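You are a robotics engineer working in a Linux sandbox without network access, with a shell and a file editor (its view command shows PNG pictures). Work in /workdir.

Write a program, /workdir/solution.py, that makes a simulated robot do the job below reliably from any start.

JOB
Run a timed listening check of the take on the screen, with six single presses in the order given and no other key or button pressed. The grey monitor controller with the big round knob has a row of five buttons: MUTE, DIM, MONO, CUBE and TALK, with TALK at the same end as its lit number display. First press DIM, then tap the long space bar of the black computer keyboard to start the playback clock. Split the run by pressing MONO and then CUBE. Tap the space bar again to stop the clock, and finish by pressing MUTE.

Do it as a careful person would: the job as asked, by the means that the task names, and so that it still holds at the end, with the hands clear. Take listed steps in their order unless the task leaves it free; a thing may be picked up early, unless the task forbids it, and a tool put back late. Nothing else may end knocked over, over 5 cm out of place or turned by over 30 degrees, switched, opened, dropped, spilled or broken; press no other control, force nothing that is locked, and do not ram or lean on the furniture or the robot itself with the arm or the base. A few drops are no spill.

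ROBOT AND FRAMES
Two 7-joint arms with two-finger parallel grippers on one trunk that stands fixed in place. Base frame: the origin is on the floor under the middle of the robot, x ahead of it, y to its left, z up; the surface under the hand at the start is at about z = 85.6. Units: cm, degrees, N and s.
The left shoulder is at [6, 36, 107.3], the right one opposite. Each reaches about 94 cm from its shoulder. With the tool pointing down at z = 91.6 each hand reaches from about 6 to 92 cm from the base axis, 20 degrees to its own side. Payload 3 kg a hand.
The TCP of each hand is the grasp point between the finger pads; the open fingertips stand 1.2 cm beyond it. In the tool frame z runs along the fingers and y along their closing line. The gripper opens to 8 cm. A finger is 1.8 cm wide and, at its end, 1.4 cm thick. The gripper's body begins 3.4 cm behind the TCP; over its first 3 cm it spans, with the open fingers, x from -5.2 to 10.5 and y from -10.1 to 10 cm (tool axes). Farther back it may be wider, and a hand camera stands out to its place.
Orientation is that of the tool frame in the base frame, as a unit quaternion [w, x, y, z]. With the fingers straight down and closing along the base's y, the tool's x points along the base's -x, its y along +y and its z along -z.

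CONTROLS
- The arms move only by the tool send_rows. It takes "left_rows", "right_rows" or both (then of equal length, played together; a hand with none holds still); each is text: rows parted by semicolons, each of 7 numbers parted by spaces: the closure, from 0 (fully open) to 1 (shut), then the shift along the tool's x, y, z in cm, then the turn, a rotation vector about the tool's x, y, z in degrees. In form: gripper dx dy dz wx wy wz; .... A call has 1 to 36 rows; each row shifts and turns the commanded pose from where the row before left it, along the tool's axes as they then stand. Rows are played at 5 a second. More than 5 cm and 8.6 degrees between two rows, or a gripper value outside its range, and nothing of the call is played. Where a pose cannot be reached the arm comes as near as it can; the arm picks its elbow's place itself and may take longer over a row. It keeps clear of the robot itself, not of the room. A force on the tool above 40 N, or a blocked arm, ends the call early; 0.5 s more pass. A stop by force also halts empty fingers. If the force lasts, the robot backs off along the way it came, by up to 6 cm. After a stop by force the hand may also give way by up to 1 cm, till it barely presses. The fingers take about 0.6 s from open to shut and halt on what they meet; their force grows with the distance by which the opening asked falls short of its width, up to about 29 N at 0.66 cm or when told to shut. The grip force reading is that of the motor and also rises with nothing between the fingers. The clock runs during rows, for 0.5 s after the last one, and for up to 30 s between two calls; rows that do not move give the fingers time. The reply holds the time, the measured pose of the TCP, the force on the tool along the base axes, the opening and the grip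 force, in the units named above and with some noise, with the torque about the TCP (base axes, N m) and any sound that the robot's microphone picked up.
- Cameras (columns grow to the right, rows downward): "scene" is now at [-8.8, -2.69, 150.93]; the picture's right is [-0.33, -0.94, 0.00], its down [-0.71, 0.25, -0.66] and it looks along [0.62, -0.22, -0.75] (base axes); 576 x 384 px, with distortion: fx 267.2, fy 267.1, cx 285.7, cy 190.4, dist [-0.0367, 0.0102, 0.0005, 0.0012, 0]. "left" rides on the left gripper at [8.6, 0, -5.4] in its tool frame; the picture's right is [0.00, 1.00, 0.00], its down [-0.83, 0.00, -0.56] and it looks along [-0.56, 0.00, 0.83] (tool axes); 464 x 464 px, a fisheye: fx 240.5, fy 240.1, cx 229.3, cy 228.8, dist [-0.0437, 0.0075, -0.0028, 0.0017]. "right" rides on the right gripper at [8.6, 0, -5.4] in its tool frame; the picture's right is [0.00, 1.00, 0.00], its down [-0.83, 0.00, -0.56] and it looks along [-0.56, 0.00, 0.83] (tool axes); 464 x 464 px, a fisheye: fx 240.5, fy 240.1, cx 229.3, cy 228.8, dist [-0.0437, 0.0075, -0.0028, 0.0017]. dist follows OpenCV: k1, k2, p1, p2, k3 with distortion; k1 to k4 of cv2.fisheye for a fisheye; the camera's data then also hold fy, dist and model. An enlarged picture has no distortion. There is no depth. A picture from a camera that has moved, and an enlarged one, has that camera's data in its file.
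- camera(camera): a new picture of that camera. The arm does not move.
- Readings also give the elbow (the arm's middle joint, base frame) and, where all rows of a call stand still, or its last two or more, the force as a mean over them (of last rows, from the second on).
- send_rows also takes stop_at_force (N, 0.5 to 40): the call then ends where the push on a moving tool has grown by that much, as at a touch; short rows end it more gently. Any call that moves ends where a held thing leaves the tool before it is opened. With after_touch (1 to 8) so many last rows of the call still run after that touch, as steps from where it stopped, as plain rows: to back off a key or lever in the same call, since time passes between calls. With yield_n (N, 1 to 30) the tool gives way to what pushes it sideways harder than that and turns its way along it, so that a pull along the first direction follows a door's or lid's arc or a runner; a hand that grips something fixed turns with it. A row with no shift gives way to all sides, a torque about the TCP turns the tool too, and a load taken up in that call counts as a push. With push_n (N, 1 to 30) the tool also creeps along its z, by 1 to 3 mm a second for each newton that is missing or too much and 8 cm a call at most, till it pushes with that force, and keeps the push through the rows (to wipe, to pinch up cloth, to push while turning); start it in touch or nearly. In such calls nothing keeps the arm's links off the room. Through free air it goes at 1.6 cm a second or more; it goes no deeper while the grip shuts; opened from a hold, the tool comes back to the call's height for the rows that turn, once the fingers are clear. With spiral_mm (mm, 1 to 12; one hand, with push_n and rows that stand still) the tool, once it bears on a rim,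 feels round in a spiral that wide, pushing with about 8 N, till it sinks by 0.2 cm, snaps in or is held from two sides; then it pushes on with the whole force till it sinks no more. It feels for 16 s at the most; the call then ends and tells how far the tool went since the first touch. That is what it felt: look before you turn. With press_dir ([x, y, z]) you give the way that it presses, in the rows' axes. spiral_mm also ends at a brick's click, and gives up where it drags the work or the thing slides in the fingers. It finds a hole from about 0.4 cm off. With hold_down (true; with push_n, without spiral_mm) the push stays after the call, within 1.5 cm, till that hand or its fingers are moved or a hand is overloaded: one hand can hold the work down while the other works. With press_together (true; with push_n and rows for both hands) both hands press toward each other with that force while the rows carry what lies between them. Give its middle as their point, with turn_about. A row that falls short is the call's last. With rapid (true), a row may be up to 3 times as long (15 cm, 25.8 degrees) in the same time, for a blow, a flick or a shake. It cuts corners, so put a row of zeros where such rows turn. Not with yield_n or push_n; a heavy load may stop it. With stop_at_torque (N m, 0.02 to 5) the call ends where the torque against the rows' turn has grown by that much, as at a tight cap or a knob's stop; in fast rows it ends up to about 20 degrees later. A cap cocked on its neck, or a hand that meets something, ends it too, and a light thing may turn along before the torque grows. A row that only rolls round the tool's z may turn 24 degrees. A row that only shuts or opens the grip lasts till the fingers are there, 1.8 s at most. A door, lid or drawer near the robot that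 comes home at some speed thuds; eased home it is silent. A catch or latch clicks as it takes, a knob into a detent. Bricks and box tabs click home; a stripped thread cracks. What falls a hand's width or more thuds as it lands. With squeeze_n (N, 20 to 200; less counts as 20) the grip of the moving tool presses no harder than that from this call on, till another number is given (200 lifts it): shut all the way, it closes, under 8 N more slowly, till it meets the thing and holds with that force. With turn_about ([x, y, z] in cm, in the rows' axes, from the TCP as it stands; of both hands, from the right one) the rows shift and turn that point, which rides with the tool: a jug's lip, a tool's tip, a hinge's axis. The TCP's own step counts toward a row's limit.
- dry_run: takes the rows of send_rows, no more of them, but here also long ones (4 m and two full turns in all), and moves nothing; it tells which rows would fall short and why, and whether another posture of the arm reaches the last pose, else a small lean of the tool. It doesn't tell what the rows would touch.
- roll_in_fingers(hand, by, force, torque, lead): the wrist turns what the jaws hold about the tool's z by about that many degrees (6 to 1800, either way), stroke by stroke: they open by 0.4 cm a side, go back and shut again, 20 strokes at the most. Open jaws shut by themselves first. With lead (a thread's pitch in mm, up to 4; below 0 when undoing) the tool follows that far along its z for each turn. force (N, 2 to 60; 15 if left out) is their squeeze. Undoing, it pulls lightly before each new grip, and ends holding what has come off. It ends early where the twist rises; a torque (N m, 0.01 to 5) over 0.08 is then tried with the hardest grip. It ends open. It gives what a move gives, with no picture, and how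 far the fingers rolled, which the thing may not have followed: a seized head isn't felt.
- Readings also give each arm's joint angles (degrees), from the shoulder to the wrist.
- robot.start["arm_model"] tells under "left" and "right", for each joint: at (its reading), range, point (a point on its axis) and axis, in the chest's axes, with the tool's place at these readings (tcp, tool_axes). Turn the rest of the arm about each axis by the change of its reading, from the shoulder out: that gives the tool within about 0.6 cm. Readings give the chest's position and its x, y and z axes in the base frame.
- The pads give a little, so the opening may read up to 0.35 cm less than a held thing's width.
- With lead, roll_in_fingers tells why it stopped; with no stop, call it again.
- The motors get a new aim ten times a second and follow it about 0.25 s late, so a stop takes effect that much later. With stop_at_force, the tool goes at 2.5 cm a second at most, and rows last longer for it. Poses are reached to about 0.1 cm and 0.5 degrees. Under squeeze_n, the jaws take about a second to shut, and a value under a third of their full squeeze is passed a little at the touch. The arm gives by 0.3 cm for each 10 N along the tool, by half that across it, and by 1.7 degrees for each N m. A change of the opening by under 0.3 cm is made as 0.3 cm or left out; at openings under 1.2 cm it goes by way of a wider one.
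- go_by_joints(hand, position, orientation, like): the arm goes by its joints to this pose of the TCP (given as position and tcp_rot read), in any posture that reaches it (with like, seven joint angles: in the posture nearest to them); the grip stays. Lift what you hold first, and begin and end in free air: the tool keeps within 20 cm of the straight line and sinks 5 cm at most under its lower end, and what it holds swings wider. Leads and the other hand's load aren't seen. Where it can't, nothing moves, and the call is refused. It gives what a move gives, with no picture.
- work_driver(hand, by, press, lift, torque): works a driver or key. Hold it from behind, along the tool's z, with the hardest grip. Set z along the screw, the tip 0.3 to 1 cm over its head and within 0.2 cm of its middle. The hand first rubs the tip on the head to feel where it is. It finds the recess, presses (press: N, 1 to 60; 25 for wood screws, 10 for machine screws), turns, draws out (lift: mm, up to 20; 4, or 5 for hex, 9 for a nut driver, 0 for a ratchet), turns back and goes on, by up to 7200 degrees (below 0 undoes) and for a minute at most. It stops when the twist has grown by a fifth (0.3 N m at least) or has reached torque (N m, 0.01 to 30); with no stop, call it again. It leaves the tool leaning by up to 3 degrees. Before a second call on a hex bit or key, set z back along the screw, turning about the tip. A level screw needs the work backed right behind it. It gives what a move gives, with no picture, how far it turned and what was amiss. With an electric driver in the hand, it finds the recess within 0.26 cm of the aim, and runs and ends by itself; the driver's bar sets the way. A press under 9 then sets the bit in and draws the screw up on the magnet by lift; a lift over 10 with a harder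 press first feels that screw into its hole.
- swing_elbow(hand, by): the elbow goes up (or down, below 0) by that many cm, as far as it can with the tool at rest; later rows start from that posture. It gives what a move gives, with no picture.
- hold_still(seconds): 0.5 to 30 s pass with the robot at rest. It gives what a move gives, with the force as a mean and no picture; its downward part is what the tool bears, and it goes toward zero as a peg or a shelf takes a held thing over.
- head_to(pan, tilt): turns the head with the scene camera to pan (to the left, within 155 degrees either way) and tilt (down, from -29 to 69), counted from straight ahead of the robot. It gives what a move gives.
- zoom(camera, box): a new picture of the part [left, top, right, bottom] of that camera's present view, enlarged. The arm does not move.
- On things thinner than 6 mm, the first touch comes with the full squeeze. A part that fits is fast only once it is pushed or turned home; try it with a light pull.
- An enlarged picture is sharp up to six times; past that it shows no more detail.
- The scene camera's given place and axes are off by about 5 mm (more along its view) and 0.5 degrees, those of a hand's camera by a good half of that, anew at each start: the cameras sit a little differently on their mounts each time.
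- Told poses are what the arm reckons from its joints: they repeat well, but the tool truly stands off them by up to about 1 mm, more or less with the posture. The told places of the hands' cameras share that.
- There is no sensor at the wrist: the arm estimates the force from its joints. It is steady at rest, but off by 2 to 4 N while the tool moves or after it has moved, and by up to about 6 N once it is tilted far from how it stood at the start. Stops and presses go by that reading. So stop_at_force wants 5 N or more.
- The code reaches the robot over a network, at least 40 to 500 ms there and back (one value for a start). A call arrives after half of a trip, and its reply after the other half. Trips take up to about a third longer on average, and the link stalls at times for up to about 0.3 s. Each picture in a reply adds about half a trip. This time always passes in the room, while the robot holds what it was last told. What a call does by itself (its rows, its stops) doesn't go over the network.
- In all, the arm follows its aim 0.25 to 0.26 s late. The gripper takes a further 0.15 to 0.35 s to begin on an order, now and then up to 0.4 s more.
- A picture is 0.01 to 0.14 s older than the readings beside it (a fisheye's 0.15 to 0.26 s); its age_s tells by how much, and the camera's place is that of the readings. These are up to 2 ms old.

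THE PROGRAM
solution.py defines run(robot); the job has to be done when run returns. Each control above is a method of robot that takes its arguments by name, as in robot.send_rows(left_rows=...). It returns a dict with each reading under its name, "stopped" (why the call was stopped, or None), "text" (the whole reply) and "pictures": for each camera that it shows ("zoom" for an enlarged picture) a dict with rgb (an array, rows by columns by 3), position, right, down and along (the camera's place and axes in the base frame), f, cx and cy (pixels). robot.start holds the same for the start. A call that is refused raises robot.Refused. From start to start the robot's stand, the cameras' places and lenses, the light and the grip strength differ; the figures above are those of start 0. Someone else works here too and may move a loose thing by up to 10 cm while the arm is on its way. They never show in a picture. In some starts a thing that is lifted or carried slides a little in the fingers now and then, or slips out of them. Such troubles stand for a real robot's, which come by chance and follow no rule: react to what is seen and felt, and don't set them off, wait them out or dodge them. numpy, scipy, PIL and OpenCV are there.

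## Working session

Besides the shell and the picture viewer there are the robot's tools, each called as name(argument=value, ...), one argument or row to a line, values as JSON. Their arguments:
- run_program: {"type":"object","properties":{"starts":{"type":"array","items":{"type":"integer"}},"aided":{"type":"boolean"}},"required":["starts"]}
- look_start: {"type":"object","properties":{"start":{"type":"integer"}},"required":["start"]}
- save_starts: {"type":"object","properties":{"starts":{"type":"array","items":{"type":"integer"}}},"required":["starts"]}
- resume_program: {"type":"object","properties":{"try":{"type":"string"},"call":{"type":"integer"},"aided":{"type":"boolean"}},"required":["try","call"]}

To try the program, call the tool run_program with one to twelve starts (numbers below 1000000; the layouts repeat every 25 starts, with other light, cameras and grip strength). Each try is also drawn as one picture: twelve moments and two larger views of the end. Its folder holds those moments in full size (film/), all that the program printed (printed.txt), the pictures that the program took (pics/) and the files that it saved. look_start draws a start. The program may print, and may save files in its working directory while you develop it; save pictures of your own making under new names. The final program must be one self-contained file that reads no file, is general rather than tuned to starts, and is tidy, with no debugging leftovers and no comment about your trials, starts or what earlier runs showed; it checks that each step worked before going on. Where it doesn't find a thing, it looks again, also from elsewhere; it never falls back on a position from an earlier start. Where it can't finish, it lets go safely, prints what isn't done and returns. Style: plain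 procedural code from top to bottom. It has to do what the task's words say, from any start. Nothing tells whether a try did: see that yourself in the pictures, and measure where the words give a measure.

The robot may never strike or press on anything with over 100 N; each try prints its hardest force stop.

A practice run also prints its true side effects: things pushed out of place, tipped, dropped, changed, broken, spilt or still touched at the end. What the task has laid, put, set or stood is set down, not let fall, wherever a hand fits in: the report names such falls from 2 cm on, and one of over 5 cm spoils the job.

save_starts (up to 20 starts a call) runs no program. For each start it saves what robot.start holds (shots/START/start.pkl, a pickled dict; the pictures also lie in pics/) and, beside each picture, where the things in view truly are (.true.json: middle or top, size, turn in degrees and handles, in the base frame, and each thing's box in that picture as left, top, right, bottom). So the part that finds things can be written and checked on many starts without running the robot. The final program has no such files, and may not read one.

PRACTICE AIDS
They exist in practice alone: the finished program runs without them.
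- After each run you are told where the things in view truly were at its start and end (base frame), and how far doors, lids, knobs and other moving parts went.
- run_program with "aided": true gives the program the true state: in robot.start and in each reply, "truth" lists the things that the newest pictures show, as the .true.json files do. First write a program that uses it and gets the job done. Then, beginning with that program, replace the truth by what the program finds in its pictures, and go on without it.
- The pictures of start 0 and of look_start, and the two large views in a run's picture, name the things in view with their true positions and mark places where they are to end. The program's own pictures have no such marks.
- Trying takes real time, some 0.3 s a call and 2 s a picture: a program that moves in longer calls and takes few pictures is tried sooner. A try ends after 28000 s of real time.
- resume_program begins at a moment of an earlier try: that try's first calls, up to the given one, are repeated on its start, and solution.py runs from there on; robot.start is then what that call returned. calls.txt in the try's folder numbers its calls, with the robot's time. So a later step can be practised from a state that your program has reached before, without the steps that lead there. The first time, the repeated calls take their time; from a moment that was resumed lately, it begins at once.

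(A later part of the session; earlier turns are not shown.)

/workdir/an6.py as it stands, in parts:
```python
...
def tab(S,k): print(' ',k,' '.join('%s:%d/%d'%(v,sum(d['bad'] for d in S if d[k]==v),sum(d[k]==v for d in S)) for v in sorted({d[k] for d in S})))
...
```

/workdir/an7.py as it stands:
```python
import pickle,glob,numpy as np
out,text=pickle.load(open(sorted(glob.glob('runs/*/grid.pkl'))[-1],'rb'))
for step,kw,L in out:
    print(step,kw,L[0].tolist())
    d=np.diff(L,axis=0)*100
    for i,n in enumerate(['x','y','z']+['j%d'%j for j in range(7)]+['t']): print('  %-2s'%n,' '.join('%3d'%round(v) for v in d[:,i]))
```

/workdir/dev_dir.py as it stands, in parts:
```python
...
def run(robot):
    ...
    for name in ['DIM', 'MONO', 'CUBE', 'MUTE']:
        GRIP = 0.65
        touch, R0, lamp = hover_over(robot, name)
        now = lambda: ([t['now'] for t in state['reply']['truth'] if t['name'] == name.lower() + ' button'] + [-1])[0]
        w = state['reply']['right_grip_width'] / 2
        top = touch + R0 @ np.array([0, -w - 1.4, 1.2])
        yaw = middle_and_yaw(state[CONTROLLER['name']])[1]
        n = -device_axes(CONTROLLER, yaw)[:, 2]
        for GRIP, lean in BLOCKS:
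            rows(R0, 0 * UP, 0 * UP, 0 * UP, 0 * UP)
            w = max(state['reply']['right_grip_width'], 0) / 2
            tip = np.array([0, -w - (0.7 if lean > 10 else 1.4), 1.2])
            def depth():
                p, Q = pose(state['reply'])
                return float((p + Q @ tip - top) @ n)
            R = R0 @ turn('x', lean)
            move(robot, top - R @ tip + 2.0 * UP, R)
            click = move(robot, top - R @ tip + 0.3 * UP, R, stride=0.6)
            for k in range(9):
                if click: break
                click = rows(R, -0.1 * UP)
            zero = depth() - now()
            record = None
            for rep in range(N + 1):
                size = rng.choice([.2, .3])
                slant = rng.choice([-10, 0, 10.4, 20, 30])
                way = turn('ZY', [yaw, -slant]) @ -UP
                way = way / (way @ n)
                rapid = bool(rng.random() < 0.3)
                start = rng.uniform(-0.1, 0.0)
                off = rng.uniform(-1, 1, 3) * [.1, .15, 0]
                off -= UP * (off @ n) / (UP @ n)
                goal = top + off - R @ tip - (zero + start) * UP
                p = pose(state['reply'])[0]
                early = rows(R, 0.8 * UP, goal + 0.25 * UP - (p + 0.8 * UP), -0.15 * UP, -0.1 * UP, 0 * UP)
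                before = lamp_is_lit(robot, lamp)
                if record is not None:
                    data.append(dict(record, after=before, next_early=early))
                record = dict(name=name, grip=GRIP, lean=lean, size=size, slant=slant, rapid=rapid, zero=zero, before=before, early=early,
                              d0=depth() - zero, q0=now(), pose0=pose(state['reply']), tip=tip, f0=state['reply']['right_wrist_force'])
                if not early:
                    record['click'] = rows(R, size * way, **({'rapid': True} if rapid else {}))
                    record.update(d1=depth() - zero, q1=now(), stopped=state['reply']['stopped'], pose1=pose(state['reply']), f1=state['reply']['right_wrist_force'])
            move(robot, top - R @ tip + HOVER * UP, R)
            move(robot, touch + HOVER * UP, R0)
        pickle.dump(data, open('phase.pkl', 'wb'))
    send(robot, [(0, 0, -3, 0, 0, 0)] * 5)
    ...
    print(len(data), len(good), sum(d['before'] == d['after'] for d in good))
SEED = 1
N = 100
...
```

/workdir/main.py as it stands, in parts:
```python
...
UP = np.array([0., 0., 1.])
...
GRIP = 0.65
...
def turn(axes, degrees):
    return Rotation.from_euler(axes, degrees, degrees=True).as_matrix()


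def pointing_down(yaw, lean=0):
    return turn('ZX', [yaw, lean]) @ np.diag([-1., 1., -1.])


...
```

run_program(
  starts=[0],
  aided=true,
)

```text
start 0: the program ran to its end; ended at 72 s after 85 calls; force stops 0; side effects: none; picture: runs/037_start0/film.png
truly, at the start (base frame, cm): dim button middle [36.7, 6.3, 89.4], slid to -0.0 (shut 0.0, open 0.2); Space key middle [53.7, -24.0, 87.3], slid to -0.0 (shut 0.0, open 0.3); mono button middle [36.7, 3.9, 89.4], slid to -0.0 (shut 0.0, open 0.2); cube button middle [36.7, 1.5, 89.4], slid to -0.0 (shut 0.0, open 0.2); mute button middle [36.7, 8.7, 89.4], slid to -0.0 (shut 0.0, open 0.2); upper equaliser input knob middle [74.5, -15.5, 109.4], turned to 0.0 degrees (shut -135.0, open 135.0); power sequencer amp button middle [75.2, 20.6, 108.8], slid to -0.0 (shut 0.0, open 0.2); power sequencer valve button middle [75.2, 22.7, 108.8], slid to -0.0 (shut 0.0, open 0.2); upper equaliser gain knob middle [74.5, -23.7, 109.5], turned to -68.0 degrees (shut -135.0, open 135.0); power sequencer rack button middle [75.2, 24.8, 108.8], slid to -0.0 (shut 0.0, open 0.2); upper equaliser line button middle [75.2, -18.5, 108.8], slid to -0.0 (shut 0.0, open 0.2); upper equaliser phase button middle [75.2, -20.2, 108.8], slid to -0.0 (shut 0.0, open 0.2); power sequencer desk button middle [75.2, 26.9, 108.8], slid to -0.0 (shut 0.0, open 0.2); lower equaliser input knob middle [74.5, -15.5, 105.2], turned to -68.0 degrees (shut -135.0, open 135.0); lower equaliser gain knob middle [74.5, -23.7, 105.1], turned to 0.0 degrees (shut -135.0, open 135.0); upper equaliser low knob middle [74.5, -27.7, 109.4], turned to 0.0 degrees (shut -135.0, open 135.0)
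truly, at the end (base frame, cm): dim button middle [36.7, 6.3, 89.4], slid to -0.0 (shut 0.0, open 0.2); Space key middle [53.7, -24.0, 87.3], slid to -0.0 (shut 0.0, open 0.3); mono button middle [36.7, 3.9, 89.4], slid to -0.0 (shut 0.0, open 0.2); cube button middle [36.7, 1.5, 89.4], slid to -0.0 (shut 0.0, open 0.2); mute button middle [36.7, 8.7, 89.4], slid to -0.0 (shut 0.0, open 0.2); main volume knob middle [42.8, 4.3, 91.2], turned to -68.0 degrees (shut -135.0, open 135.0); talk button middle [36.7, -0.9, 89.4], slid to -0.0 (shut 0.0, open 0.2); monitor controller middle [42.1, 3.9, 88.5], turned -90.0 degrees; pick tin middle [42.5, 19.5, 86.7], turned -90.0 degrees; power sequencer amp button middle [75.2, 20.6, 108.8], slid to -0.0 (shut 0.0, open 0.2); power sequencer valve button middle [75.2, 22.7, 108.8], slid to -0.0 (shut 0.0, open 0.2); power sequencer rack button middle [75.2, 24.8, 108.8], slid to -0.0 (shut 0.0, open 0.2); Ctrl key middle [53.4, -12.3, 87.3], slid to -0.0 (shut 0.0, open 0.3); power sequencer desk button middle [75.2, 26.9, 108.8], slid to -0.0 (shut 0.0, open 0.2); power sequencer main button middle [75.2, 29.0, 108.8], slid to -0.0 (shut 0.0, open 0.2); Fn key middle [53.4, -14.6, 87.3], slid to -0.0 (shut 0.0, open 0.3)
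truly, parts that move: dim button slides from 0 (shut) to 2 (open) mm: -0 at the start, -0 to -0 on the way, -0 at the end; Space key slides from 0 (shut) to 3 (open) mm: -0 at the start, -0 to -0 on the way, -0 at the end; mono button slides from 0 (shut) to 2 (open) mm: -0 at the start, -0 to -0 on the way, -0 at the end; cube button slides from 0 (shut) to 2 (open) mm: -0 at the start, -0 to -0 on the way, -0 at the end; mute button slides from 0 (shut) to 2 (open) mm: -0 at the start, -0 to -0 on the way, -0 at the end; upper equaliser input knob turns from -135 (shut) to 135 (open) degrees: 0 at the start, 0 to 0 on the way, 0 at the end; power sequencer amp button slides from 0 (shut) to 2 (open) mm: -0 at the start, -0 to -0 on the way, -0 at the end; power sequencer valve button slides from 0 (shut) to 2 (open) mm: -0 at the start, -0 to -0 on the way, -0 at the end
```

```bash
cd /workdir && python an7.py; cat >> an6.py <<'E'
print('edge only')
E_=[d for d in G if d['lean']<10]
for sl in (0,10.4,20):
  for sz in (.2,.3):
    S=[d for d in E_ if d['slant']==sl and d['size']==sz]
    print(sl,sz,sum(d['bad'] for d in S),len(S))
    for k in ('dx','dy','rapid'): tab(S,k)
E
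python an6.py 'runs/035_start*/phase.pkl' | sed -n '/edge only/,$p'
```

```text
(0, 0, -0.1) {} [36.0, 4.97, 101.87, 33.6, -3.3, 20.0, 130.4, 1.6, 52.9, -37.5, 5.2]
  x    0  -2   0   1   1  -2   2  -2   2  -1   1  -2   0   2  -1   1   0   1  -3   2  -1   2  -1   1
  y    0   2  -1   1  -2   1  -1   2  -2  -2   1   0   2  -2   0   0   0   1   0  -1  -1  -1   0   2
  z   -4 -11  -9 -11 -11 -11  -9 -10 -13  -9 -10 -10 -10 -11   0 -14 -11 -12  -7 -12 -10  -9 -12  -9
  j0   0   0   0   0   0 -10   0   0   0   0   0   0   0   0   0   0   0   0   0   0   0   0   0   0
  j1   0  10  10   0  10  10  10  10  10  10   0  10  10  10   0  10  10  10  10  10  10  10  10  10
  j2  10   0   0   0   0   0   0   0   0   0   0   0   0   0   0   0  10   0   0   0   0   0   0   0
  j3  10   0  10  10  10   0  10  10  10   0  10  10   0  10   0  10  10   0  10  10   0  10   0  10
  j4   0 -10   0   0 -10   0   0 -10   0   0 -10   0   0 -10   0   0 -10   0 -10   0   0 -10   0 -10
  j5 -10 -10 -20 -10 -20 -10 -20 -10 -20 -10 -20 -10 -20 -20   0 -20 -10 -20 -10 -20 -10 -20 -10 -20
  j6   0  10   0   0   0  10   0   0   0  10   0   0   0  10   0   0   0  10   0   0   0  10   0   0
  t   80  80  80  80  80  80  80  80  80  80  80  80  80  90  80  80  80  80  80  90  80  80  80  80
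(0.1, 0, 0) {} [36.11, 4.99, 99.51, 33.5, -1.1, 20.2, 131.8, 0.7, 49.5, -36.9, 26.6]
  x    5   9  15   9  13  11   8   8   7   7  16  10  13  10
  y   -3  -3   8  -2   4  -4  -4   4  -2  -2   8  -6   5  -1
  z    1   1  -1   2  -3   2  -1   1   0  -1  -1   0   1   2
  j0 -10   0 -10   0 -10   0 -10   0   0 -10   0 -10   0 -10
  j1 -10  10  20  10  20   0  10  10  10   0  30   0  20  10
  j2 -10   0 -10   0   0 -10   0 -10   0   0 -10   0 -10   0
  j3   0 -10 -20 -10 -20 -10   0 -20 -10   0 -30   0 -30   0
  j4   0 -10 -10   0 -10   0   0 -10   0   0 -10 -10 -10   0
  j5   0   0   0   0  10   0   0  10   0   0   0   0  10   0
  j6 -10 -10   0   0 -10   0 -10   0 -10 -10   0 -10   0 -10
  t   80  90  80  80  80  80  80  90  80  80  80  80  80  80
(0.018, 0, -0.1) {'stop_at_force': 10} [37.46, 5.0, 101.41, 32.8, -1.4, 19.6, 129.0, 0.7, 52.5, -38.2, 40.0]
  x    8   1   1  -1   0  11  -3  -1  10  -2   0   0   9   1  -2   4   0  11  -3
  y   -2  -1   0   1  -2   3   3   1  -6   0   0   1  -5   1  -1  12  -1  -4   1
  z   -9  -9 -12 -11 -12  -4 -10  -7 -13  -9 -12 -10 -10  -9 -14  -9  -9 -11 -10
  j0 -10   0   0   0   0   0   0   0   0   0   0   0 -10   0   0   0   0   0   0
  j1  10  10  10  10  10  20   0  10  20   0  10  10  20   0  10  30  10  10  10
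  j2   0   0   0   0   0   0   0   0   0   0   0   0 -10   0   0  10   0 -10   0
  j3   0  10  10   0  10 -10   0  10   0  10  10   0   0  10  10 -20  10   0   0
  j4   0 -10   0   0 -10   0 -10   0 -10   0   0 -10   0 -10   0 -10 -10   0 -10
  j5 -10 -20 -10 -20 -10 -10 -10 -20 -10 -10 -20 -20 -10 -20 -10 -10 -20 -10 -10
  j6   0   0   0  10   0   0  10   0 -10   0  10   0 -10  10   0  10  10 -10   0
  t   80  80  80  80  80  80  80  80  80  80  80  80  80  80  80  80  80  80  80
(0.018, 0, -0.1) {'yield_n': 10} [37.88, 4.98, 101.42, 32.5, -1.0, 19.5, 128.5, 0.6, 52.6, -38.4, 57.2]
  x    2  -4  11  -2   0   2  13  -1   0   0   0   8   1   0   0   0   0   7   0
  y    0  -1  -1   1  -2  10  -3  -1  -1   1   0  -2   0   1  -1  -1   0  -4   2
  z   -8 -14  -8 -12 -12  -9 -11 -11 -10  -8   1 -16 -10 -11  -9 -12  -8 -11 -10
  j0   0   0   0   0   0   0 -10   0   0   0   0   0   0   0   0   0   0 -10   0
  j1  10  10  10  10  10  20  20  10   0  10   0  20  10  10  10  10   0  20  10
  j2   0   0   0   0   0   0   0   0   0   0   0   0   0   0   0   0   0 -10   0
  j3  10  10   0  10   0 -10   0  10   0  10   0   0  10  10   0  10  10   0   0
  j4 -10   0 -10   0   0 -20   0   0 -10   0   0 -10   0 -10   0   0 -10   0 -10
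  j5 -10 -20 -10 -20 -10 -10 -20 -10 -20 -10   0 -20 -20 -10 -20 -10 -20 -10 -20
  j6   0  10 -10   0   0  20 -10   0  10   0   0 -10  10   0   0  10   0 -10  10
  t   80  80  80  80  80  80  80  80  80  80  80  80  80  80  80  80  80  80  80
edge only
0 0.2 10 642
  dx -12:0/1 -8:3/7 -4:3/9 0:1/182 4:3/420 8:0/23
  dy -8:0/1 -4:0/62 0:9/514 4:1/64 8:0/1
  rapid False:8/440 True:2/202
0 0.3 7 561
  dx -12:1/1 -4:2/4 0:1/62 4:3/414 8:0/79 12:0/1
  dy -8:1/1 -4:0/58 0:5/441 4:1/61
  rapid False:4/394 True:3/167
10.4 0.2 5 670
  dx -4:0/2 0:2/155 4:1/440 8:1/69 12:1/4
  dy -12:0/2 -4:2/86 0:2/515 4:0/63 8:0/3 12:1/1
  rapid False:4/480 True:1/190
10.4 0.3 5 562
  dx 0:1/50 4:0/373 8:2/126 12:2/13
  dy -8:0/1 -4:1/66 0:2/429 4:1/64 8:1/1 12:0/1
  rapid False:0/397 True:5/165
20 0.2 15 663
  dx -4:0/1 0:1/95 4:6/394 8:6/146 12:2/25 16:0/2
  dy -12:0/1 -8:0/1 -4:2/76 0:12/515 4:1/67 8:0/3
  rapid False:10/460 True:5/203
20 0.3 22 553
  dx 0:0/24 4:3/300 8:7/188 12:10/37 16:2/4
  dy -4:7/60 0:11/426 4:2/59 8:2/8
  rapid False:15/362 True:7/191
```

```bash
cd /workdir && python - <<'E'
s=open('dev_dir.py').read()
s=s.replace("for GRIP, lean in BLOCKS:","for GRIP, spin, lean, side in BLOCKS:")
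s=s.replace("""            tip = np.array([0, -w - (0.7 if lean > 10 else 1.4), 1.2])
""","""            R = pointing_down(yaw + 90 + spin) @ turn('xy', [lean, side])
            C = np.array([[x, y, 1.2] for x in (-.9, .9) for y in (w + 1.4, -w - 1.4)])
            low = C @ (R.T @ n)
            tip = C[low > low.max() - 0.03].mean(0)
            aside = (R @ (tip * [1, 0, 0]))[1] * 0.35 * np.array([0, 1, 0])
""")
s=s.replace("            R = R0 @ turn('x', lean)\n","")
s=s.replace("top - R @ tip + 2.0 * UP","top + aside - R @ tip + 2.5 * UP").replace("top - R @ tip + 0.3 * UP","top + aside - R @ tip + 0.4 * UP").replace("goal = top + off","goal = top + aside + off")
s=s.replace("rng.choice([-10, 0, 10.4, 20, 30])","rng.choice([-10, 30])").replace("rng.random() < 0.3","False").replace("lean=lean,","lean=(spin, lean, side),")
s=s.replace("for k in range(9):","for k in range(11):")
s=s[:s.index('SEED = 1')]+"""SEED = 2
N = 40
BLOCKS = [(0.65, 0, 0, 0), (0.65, 0, 0, 18), (0.65, 0, 0, -18), (1.0, -40, 0, 0), (1.0, 0, 22, 0), (1.0, 0, 35, 0)]
"""
open('dev_geo.py','w').write(s)
E
cat main.py dev_geo.py > solution.py; python -c "import ast;ast.parse(open('solution.py').read())"
```

```text
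(no output)
```

run_program(
  starts=[1,2,3,4],
  aided=true,
)

```text
start 1: the program ran to its end; ended at 3375 s after 3187 calls; force stops 0; side effects: none; picture: runs/038_start1/film.png
truly, at the start (base frame, cm): dim button middle [41.7, 11.3, 89.4], slid to -0.0 (shut 0.0, open 0.2); Space key middle [58.7, -19.0, 87.3], slid to -0.0 (shut 0.0, open 0.3); mono button middle [41.7, 8.9, 89.4], slid to -0.0 (shut 0.0, open 0.2); cube button middle [41.7, 6.5, 89.4], slid to -0.0 (shut 0.0, open 0.2); mute button middle [41.7, 13.7, 89.4], slid to -0.0 (shut 0.0, open 0.2); upper equaliser input knob middle [79.5, -10.5, 109.4], turned to 0.0 degrees (shut -135.0, open 135.0); upper equaliser gain knob middle [79.5, -18.7, 109.5], turned to -68.0 degrees (shut -135.0, open 135.0); upper equaliser phase button middle [80.2, -15.2, 108.8], slid to -0.0 (shut 0.0, open 0.2); upper equaliser line button middle [80.2, -13.5, 108.8], slid to -0.0 (shut 0.0, open 0.2); upper equaliser low knob middle [79.5, -22.7, 109.4], turned to 0.0 degrees (shut -135.0, open 135.0); lower equaliser input knob middle [79.5, -10.5, 105.2], turned to -68.0 degrees (shut -135.0, open 135.0); lower equaliser gain knob middle [79.5, -18.7, 105.1], turned to 0.0 degrees (shut -135.0, open 135.0); lower equaliser phase button middle [80.2, -15.2, 104.6], slid to -0.0 (shut 0.0, open 0.2); lower equaliser low knob middle [79.5, -22.7, 105.1], turned to 68.0 degrees (shut -135.0, open 135.0); upper equaliser mid knob middle [79.5, -26.7, 109.4], turned to 0.0 degrees (shut -135.0, open 135.0); main volume knob middle [47.9, 9.3, 91.2], turned to -68.0 degrees (shut -135.0, open 135.0)
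truly, at the end (base frame, cm): dim button middle [41.7, 11.3, 89.4], slid to -0.0 (shut 0.0, open 0.2); Space key middle [58.7, -19.0, 87.3], slid to -0.0 (shut 0.0, open 0.3); mono button middle [41.7, 8.9, 89.4], slid to -0.0 (shut 0.0, open 0.2); cube button middle [41.7, 6.5, 89.4], slid to -0.0 (shut 0.0, open 0.2); mute button middle [41.7, 13.7, 89.4], slid to -0.0 (shut 0.0, open 0.2); main volume knob middle [47.8, 9.3, 91.2], turned to -68.0 degrees (shut -135.0, open 135.0); talk button middle [41.7, 4.1, 89.4], slid to -0.0 (shut 0.0, open 0.2); monitor controller middle [47.1, 8.9, 88.5], turned -90.0 degrees; pick tin middle [47.5, 24.5, 86.7], turned -90.0 degrees; guitar pick middle [44.0, 51.7, 85.7], turned 10.0 degrees; spare valve middle [56.3, 37.7, 91.7], turned -86.0 degrees; valve stand middle [56.5, 35.0, 87.0], turned -86.0 degrees; front valve middle [65.5, 49.3, 94.7], turned -90.0 degrees; Ctrl key middle [58.4, -7.3, 87.3], slid to -0.0 (shut 0.0, open 0.3); Fn key middle [58.4, -9.6, 87.3], slid to -0.0 (shut 0.0, open 0.3); Shift key middle [60.3, -8.1, 87.3], slid to -0.0 (shut 0.0, open 0.3)
truly, parts that move: dim button slides from 0 (shut) to 2 (open) mm: -0 at the start, -0 to 2 on the way, -0 at the end; Space key slides from 0 (shut) to 3 (open) mm: -0 at the start, -0 to -0 on the way, -0 at the end; mono button slides from 0 (shut) to 2 (open) mm: -0 at the start, -0 to 2 on the way, -0 at the end; cube button slides from 0 (shut) to 2 (open) mm: -0 at the start, -0 to 2 on the way, -0 at the end; mute button slides from 0 (shut) to 2 (open) mm: -0 at the start, -0 to 2 on the way, -0 at the end; upper equaliser input knob turns from -135 (shut) to 135 (open) degrees: 0 at the start, 0 to 0 on the way, 0 at the end; upper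 equaliser gain knob turns from -135 (shut) to 135 (open) degrees: -68 at the start, -68 to -68 on the way, -68 at the end; upper equaliser phase button slides from 0 (shut) to 2 (open) mm: -0 at the start, -0 to -0 on the way, -0 at the end
960 862 241

start 2: the program ran to its end; ended at 2936 s after 3202 calls; force stops 0; side effects: none; picture: runs/038_start2/film.png
truly, at the start (base frame, cm): dim button middle [36.7, 11.3, 89.4], slid to -0.0 (shut 0.0, open 0.2); Space key middle [53.7, -19.0, 87.3], slid to -0.0 (shut 0.0, open 0.3); mono button middle [36.7, 8.9, 89.4], slid to -0.0 (shut 0.0, open 0.2); cube button middle [36.7, 6.5, 89.4], slid to -0.0 (shut 0.0, open 0.2); mute button middle [36.7, 13.7, 89.4], slid to -0.0 (shut 0.0, open 0.2); power sequencer valve button middle [75.2, 27.8, 108.8], slid to -0.0 (shut 0.0, open 0.2); power sequencer rack button middle [75.2, 29.9, 108.8], slid to -0.0 (shut 0.0, open 0.2); power sequencer amp button middle [75.2, 25.7, 108.8], slid to -0.0 (shut 0.0, open 0.2); power sequencer desk button middle [75.2, 32.0, 108.8], slid to -0.0 (shut 0.0, open 0.2); power sequencer main button middle [75.2, 34.1, 108.8], slid to -0.0 (shut 0.0, open 0.2); audio interface pad button middle [75.2, 33.0, 105.7], slid to -0.0 (shut 0.0, open 0.2); audio interface tone button middle [75.2, 34.7, 105.7], slid to -0.0 (shut 0.0, open 0.2); audio interface meter button middle [75.2, 33.0, 103.8], slid to -0.0 (shut 0.0, open 0.2); audio interface link button middle [75.2, 34.7, 103.8], slid to -0.0 (shut 0.0, open 0.2); audio interface gain knob middle [74.5, 37.4, 105.0], turned to 0.0 degrees (shut -135.0, open 135.0); upper preamp trim knob middle [74.5, 34.0, 100.3], turned to 0.0 degrees (shut -135.0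, open 135.0)
truly, at the end (base frame, cm): dim button middle [36.7, 11.3, 89.4], slid to -0.0 (shut 0.0, open 0.2); Space key middle [53.7, -19.0, 87.3], slid to -0.0 (shut 0.0, open 0.3); mono button middle [36.7, 8.9, 89.4], slid to -0.0 (shut 0.0, open 0.2); cube button middle [36.7, 6.5, 89.4], slid to -0.0 (shut 0.0, open 0.2); mute button middle [36.7, 13.7, 89.4], slid to -0.0 (shut 0.0, open 0.2); main volume knob middle [42.8, 9.3, 91.2], turned to -68.0 degrees (shut -135.0, open 135.0); talk button middle [36.7, 4.1, 89.4], slid to -0.0 (shut 0.0, open 0.2); monitor controller middle [42.1, 8.9, 88.5], turned -90.0 degrees; pick tin middle [42.5, 24.5, 86.7], turned -90.0 degrees; spare valve middle [51.3, 37.7, 91.7], turned -86.0 degrees; guitar pick middle [39.0, 51.7, 85.7], turned 10.0 degrees; front valve middle [60.5, 49.3, 94.7], turned -90.0 degrees; valve stand middle [51.5, 35.0, 87.0], turned -86.0 degrees; Ctrl key middle [53.4, -7.2, 87.3], slid to -0.0 (shut 0.0, open 0.3); Fn key middle [53.4, -9.6, 87.3], slid to -0.0 (shut 0.0, open 0.3); valve amplifier volume knob middle [62.5, 44.7, 88.4], turned to -135.0 degrees (shut -135.0, open 135.0)
truly, parts that move: dim button slides from 0 (shut) to 2 (open) mm: -0 at the start, -0 to 2 on the way, -0 at the end; Space key slides from 0 (shut) to 3 (open) mm: -0 at the start, -0 to -0 on the way, -0 at the end; mono button slides from 0 (shut) to 2 (open) mm: -0 at the start, -0 to 2 on the way, -0 at the end; cube button slides from 0 (shut) to 2 (open) mm: -0 at the start, -0 to 2 on the way, -0 at the end; mute button slides from 0 (shut) to 2 (open) mm: -0 at the start, -0 to 2 on the way, -0 at the end; power sequencer valve button slides from 0 (shut) to 2 (open) mm: -0 at the start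, -0 to -0 on the way, -0 at the end; power sequencer rack button slides from 0 (shut) to 2 (open) mm: -0 at the start, -0 to -0 on the way, -0 at the end; power sequencer amp button slides from 0 (shut) to 2 (open) mm: -0 at the start, -0 to -0 on the way, -0 at the end
960 841 200

start 3: the program ran to its end; ended at 3046 s after 3191 calls; force stops 2, the hardest at 40 N; side effects: none; picture: runs/038_start3/film.png
truly, at the start (base frame, cm): dim button middle [36.7, 6.3, 89.4], slid to -0.0 (shut 0.0, open 0.2); Space key middle [53.7, -24.0, 87.3], slid to -0.0 (shut 0.0, open 0.3); mono button middle [36.7, 3.9, 89.4], slid to -0.0 (shut 0.0, open 0.2); cube button middle [36.7, 1.5, 89.4], slid to -0.0 (shut 0.0, open 0.2); mute button middle [36.7, 8.7, 89.4], slid to -0.0 (shut 0.0, open 0.2); power sequencer rack button middle [75.2, 24.8, 108.8], slid to -0.0 (shut 0.0, open 0.2); power sequencer desk button middle [75.2, 26.9, 108.8], slid to -0.0 (shut 0.0, open 0.2); power sequencer valve button middle [75.2, 22.7, 108.8], slid to -0.0 (shut 0.0, open 0.2); power sequencer main button middle [75.2, 29.0, 108.8], slid to -0.0 (shut 0.0, open 0.2); audio interface pad button middle [75.2, 27.9, 105.7], slid to -0.0 (shut 0.0, open 0.2); power sequencer amp button middle [75.2, 20.6, 108.8], slid to -0.0 (shut 0.0, open 0.2); audio interface tone button middle [75.2, 29.6, 105.7], slid to -0.0 (shut 0.0, open 0.2); audio interface meter button middle [75.2, 27.9, 103.8], slid to -0.0 (shut 0.0, open 0.2); audio interface link button middle [75.2, 29.6, 103.8], slid to -0.0 (shut 0.0, open 0.2); audio interface gain knob middle [74.5, 32.4, 105.0], turned to 0.0 degrees (shut -135.0, open 135.0); upper preamp trim knob middle [74.5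, 29.0, 100.3], turned to 0.0 degrees (shut -135.0, open 135.0)
truly, at the end (base frame, cm): dim button middle [36.7, 6.3, 89.4], slid to -0.0 (shut 0.0, open 0.2); Space key middle [53.7, -24.0, 87.3], slid to -0.0 (shut 0.0, open 0.3); mono button middle [36.7, 3.9, 89.4], slid to -0.0 (shut 0.0, open 0.2); cube button middle [36.7, 1.5, 89.4], slid to -0.0 (shut 0.0, open 0.2); mute button middle [36.7, 8.7, 89.4], slid to -0.0 (shut 0.0, open 0.2); main volume knob middle [42.8, 4.3, 91.2], turned to -68.0 degrees (shut -135.0, open 135.0); talk button middle [36.7, -0.9, 89.4], slid to -0.0 (shut 0.0, open 0.2); monitor controller middle [42.1, 3.9, 88.5], turned -90.0 degrees; pick tin middle [42.5, 19.5, 86.7], turned -90.0 degrees; guitar pick middle [39.0, 46.7, 85.7], turned 10.0 degrees; front valve middle [60.5, 44.3, 94.7], turned -90.0 degrees; spare valve middle [51.3, 32.7, 91.7], turned -86.0 degrees; valve stand middle [51.5, 30.0, 87.0], turned -86.0 degrees; Ctrl key middle [53.4, -12.3, 87.3], slid to -0.0 (shut 0.0, open 0.3); valve amplifier middle [65.0, 47.1, 92.1], turned -90.0 degrees; Fn key middle [53.4, -14.6, 87.3], slid to -0.0 (shut 0.0, open 0.3)
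truly, parts that move: dim button slides from 0 (shut) to 2 (open) mm: -0 at the start, -0 to 2 on the way, -0 at the end; Space key slides from 0 (shut) to 3 (open) mm: -0 at the start, -0 to -0 on the way, -0 at the end; mono button slides from 0 (shut) to 2 (open) mm: -0 at the start, -0 to 2 on the way, -0 at the end; cube button slides from 0 (shut) to 2 (open) mm: -0 at the start, -0 to 2 on the way, -0 at the end; mute button slides from 0 (shut) to 2 (open) mm: -0 at the start, -0 to 2 on the way, -0 at the end; power sequencer rack button slides from 0 (shut) to 2 (open) mm: -0 at the start, -0 to -0 on the way, -0 at the end; power sequencer desk button slides from 0 (shut) to 2 (open) mm: -0 at the start, -0 to -0 on the way, -0 at the end; power sequencer valve button slides from 0 (shut) to 2 (open) mm: -0 at the start, -0 to -0 on the way, -0 at the end
960 837 176

start 4: the program ran to its end; ended at 2894 s after 3175 calls; force stops 0; side effects: none; picture: runs/038_start4/film.png
truly, at the start (base frame, cm): dim button middle [41.7, 11.3, 89.4], slid to -0.0 (shut 0.0, open 0.2); Space key middle [58.7, -19.0, 87.3], slid to -0.0 (shut 0.0, open 0.3); mono button middle [41.7, 8.9, 89.4], slid to -0.0 (shut 0.0, open 0.2); cube button middle [41.7, 6.5, 89.4], slid to -0.0 (shut 0.0, open 0.2); mute button middle [41.7, 13.7, 89.4], slid to -0.0 (shut 0.0, open 0.2); spare valve middle [56.3, 37.7, 91.7], turned -86.0 degrees; valve stand middle [56.5, 35.0, 87.0], turned -86.0 degrees; power sequencer desk button middle [80.2, 31.9, 108.8], slid to -0.0 (shut 0.0, open 0.2); power sequencer rack button middle [80.2, 29.8, 108.8], slid to -0.0 (shut 0.0, open 0.2); power sequencer main button middle [80.2, 34.0, 108.8], slid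 to -0.0 (shut 0.0, open 0.2); power sequencer valve button middle [80.2, 27.7, 108.8], slid to -0.0 (shut 0.0, open 0.2); audio interface pad button middle [80.2, 32.9, 105.7], slid to -0.0 (shut 0.0, open 0.2); power sequencer amp button middle [80.2, 25.6, 108.8], slid to -0.0 (shut 0.0, open 0.2); audio interface tone button middle [80.2, 34.6, 105.7], slid to -0.0 (shut 0.0, open 0.2); audio interface gain knob middle [79.5, 37.4, 105.0], turned to 0.0 degrees (shut -135.0, open 135.0); audio interface meter button middle [80.2, 32.9, 103.8], slid to -0.0 (shut 0.0, open 0.2)
truly, at the end (base frame, cm): dim button middle [41.7, 11.3, 89.4], slid to -0.0 (shut 0.0, open 0.2); Space key middle [58.7, -19.0, 87.3], slid to -0.0 (shut 0.0, open 0.3); mono button middle [41.7, 8.9, 89.4], slid to -0.0 (shut 0.0, open 0.2); cube button middle [41.7, 6.5, 89.4], slid to -0.0 (shut 0.0, open 0.2); mute button middle [41.7, 13.7, 89.4], slid to -0.0 (shut 0.0, open 0.2); main volume knob middle [47.8, 9.3, 91.2], turned to -68.0 degrees (shut -135.0, open 135.0); talk button middle [41.7, 4.1, 89.4], slid to -0.0 (shut 0.0, open 0.2); monitor controller middle [47.1, 8.9, 88.5], turned -90.0 degrees; pick tin middle [47.5, 24.5, 86.7], turned -90.0 degrees; guitar pick middle [44.0, 51.7, 85.7], turned 10.0 degrees; spare valve middle [56.3, 37.7, 91.7], turned -86.0 degrees; valve stand middle [56.5, 35.0, 87.0], turned -86.0 degrees; front valve middle [65.5, 49.3, 94.7], turned -90.0 degrees; Ctrl key middle [58.4, -7.3, 87.3], slid to -0.0 (shut 0.0, open 0.3); Fn key middle [58.4, -9.6, 87.3], slid to -0.0 (shut 0.0, open 0.3); Shift key middle [60.3, -8.1, 87.3], slid to -0.0 (shut 0.0, open 0.3)
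truly, parts that move: dim button slides from 0 (shut) to 2 (open) mm: -0 at the start, -0 to 2 on the way, -0 at the end; Space key slides from 0 (shut) to 3 (open) mm: -0 at the start, -0 to -0 on the way, -0 at the end; mono button slides from 0 (shut) to 2 (open) mm: -0 at the start, -0 to 2 on the way, -0 at the end; cube button slides from 0 (shut) to 2 (open) mm: -0 at the start, -0 to 2 on the way, -0 at the end; mute button slides from 0 (shut) to 2 (open) mm: -0 at the start, -0 to 2 on the way, -0 at the end; power sequencer desk button slides from 0 (shut) to 2 (open) mm: -0 at the start, -0 to -0 on the way, -0 at the end; power sequencer rack button slides from 0 (shut) to 2 (open) mm: -0 at the start, -0 to -0 on the way, -0 at the end; power sequencer main button slides from 0 (shut) to 2 (open) mm: -0 at the start, -0 to -0 on the way, -0 at the end
960 853 174
```

```bash
cd /workdir; sed -i "/^print('edge only')/,\$d" an6.py; python an6.py 'runs/038_start*/phase.pkl' | grep -v -E '^  (dx|dy|dz|s|e|rapid|before) '
```

```text
3840 3393 unclicked 13 stopped 2
  f 0:241/862 1:200/841 2:176/837 3:174/853
  name CUBE:175/856 DIM:195/828 MONO:215/823 MUTE:206/886
  block (0.65, (0, 0, -18)):38/609 (0.65, (0, 0, 0)):65/542 (0.65, (0, 0, 18)):361/588 (1.0, (-40, 0, 0)):33/576 (1.0, (0, 22, 0)):184/514 (1.0, (0, 35, 0)):110/564
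  size 0.2:401/1768 0.3:390/1625
  slant -10:441/1667 30:350/1726
(0.65, (0, 0, -18))
  size 0.2:17/293 0.3:21/316
  slant -10:28/298 30:10/311
(0.65, (0, 0, 0))
  size 0.2:30/269 0.3:35/273
  slant -10:46/247 30:19/295
(0.65, (0, 0, 18))
  size 0.2:183/304 0.3:178/284
  slant -10:178/300 30:183/288
(1.0, (-40, 0, 0))
  size 0.2:15/310 0.3:18/266
  slant -10:30/291 30:3/285
(1.0, (0, 22, 0))
  size 0.2:97/297 0.3:87/217
  slant -10:97/247 30:87/267
(1.0, (0, 35, 0))
  size 0.2:59/295 0.3:51/269
  slant -10:62/284 30:48/280
```

```bash
cd /workdir && python - <<'E'
s=open('dev_geo.py').read()
s=s.replace("rng.choice([-10, 30])","rng.choice([2, 10, 18])").replace("rng.uniform(-0.1, 0.0)","rng.uniform(-0.13, 0.0)")
s=s[:s.index('SEED = 2')]+"""SEED = 3
N = 95
BLOCKS = [(1.0, -40, 0, 0), (0.65, -40, 0, 0), (0.65, 0, 0, -18), (1.0, -60, 0, 0)]
"""
open('dev_geo.py','w').write(s)
E
cat main.py dev_geo.py > solution.py
```

```text
(no output)
```

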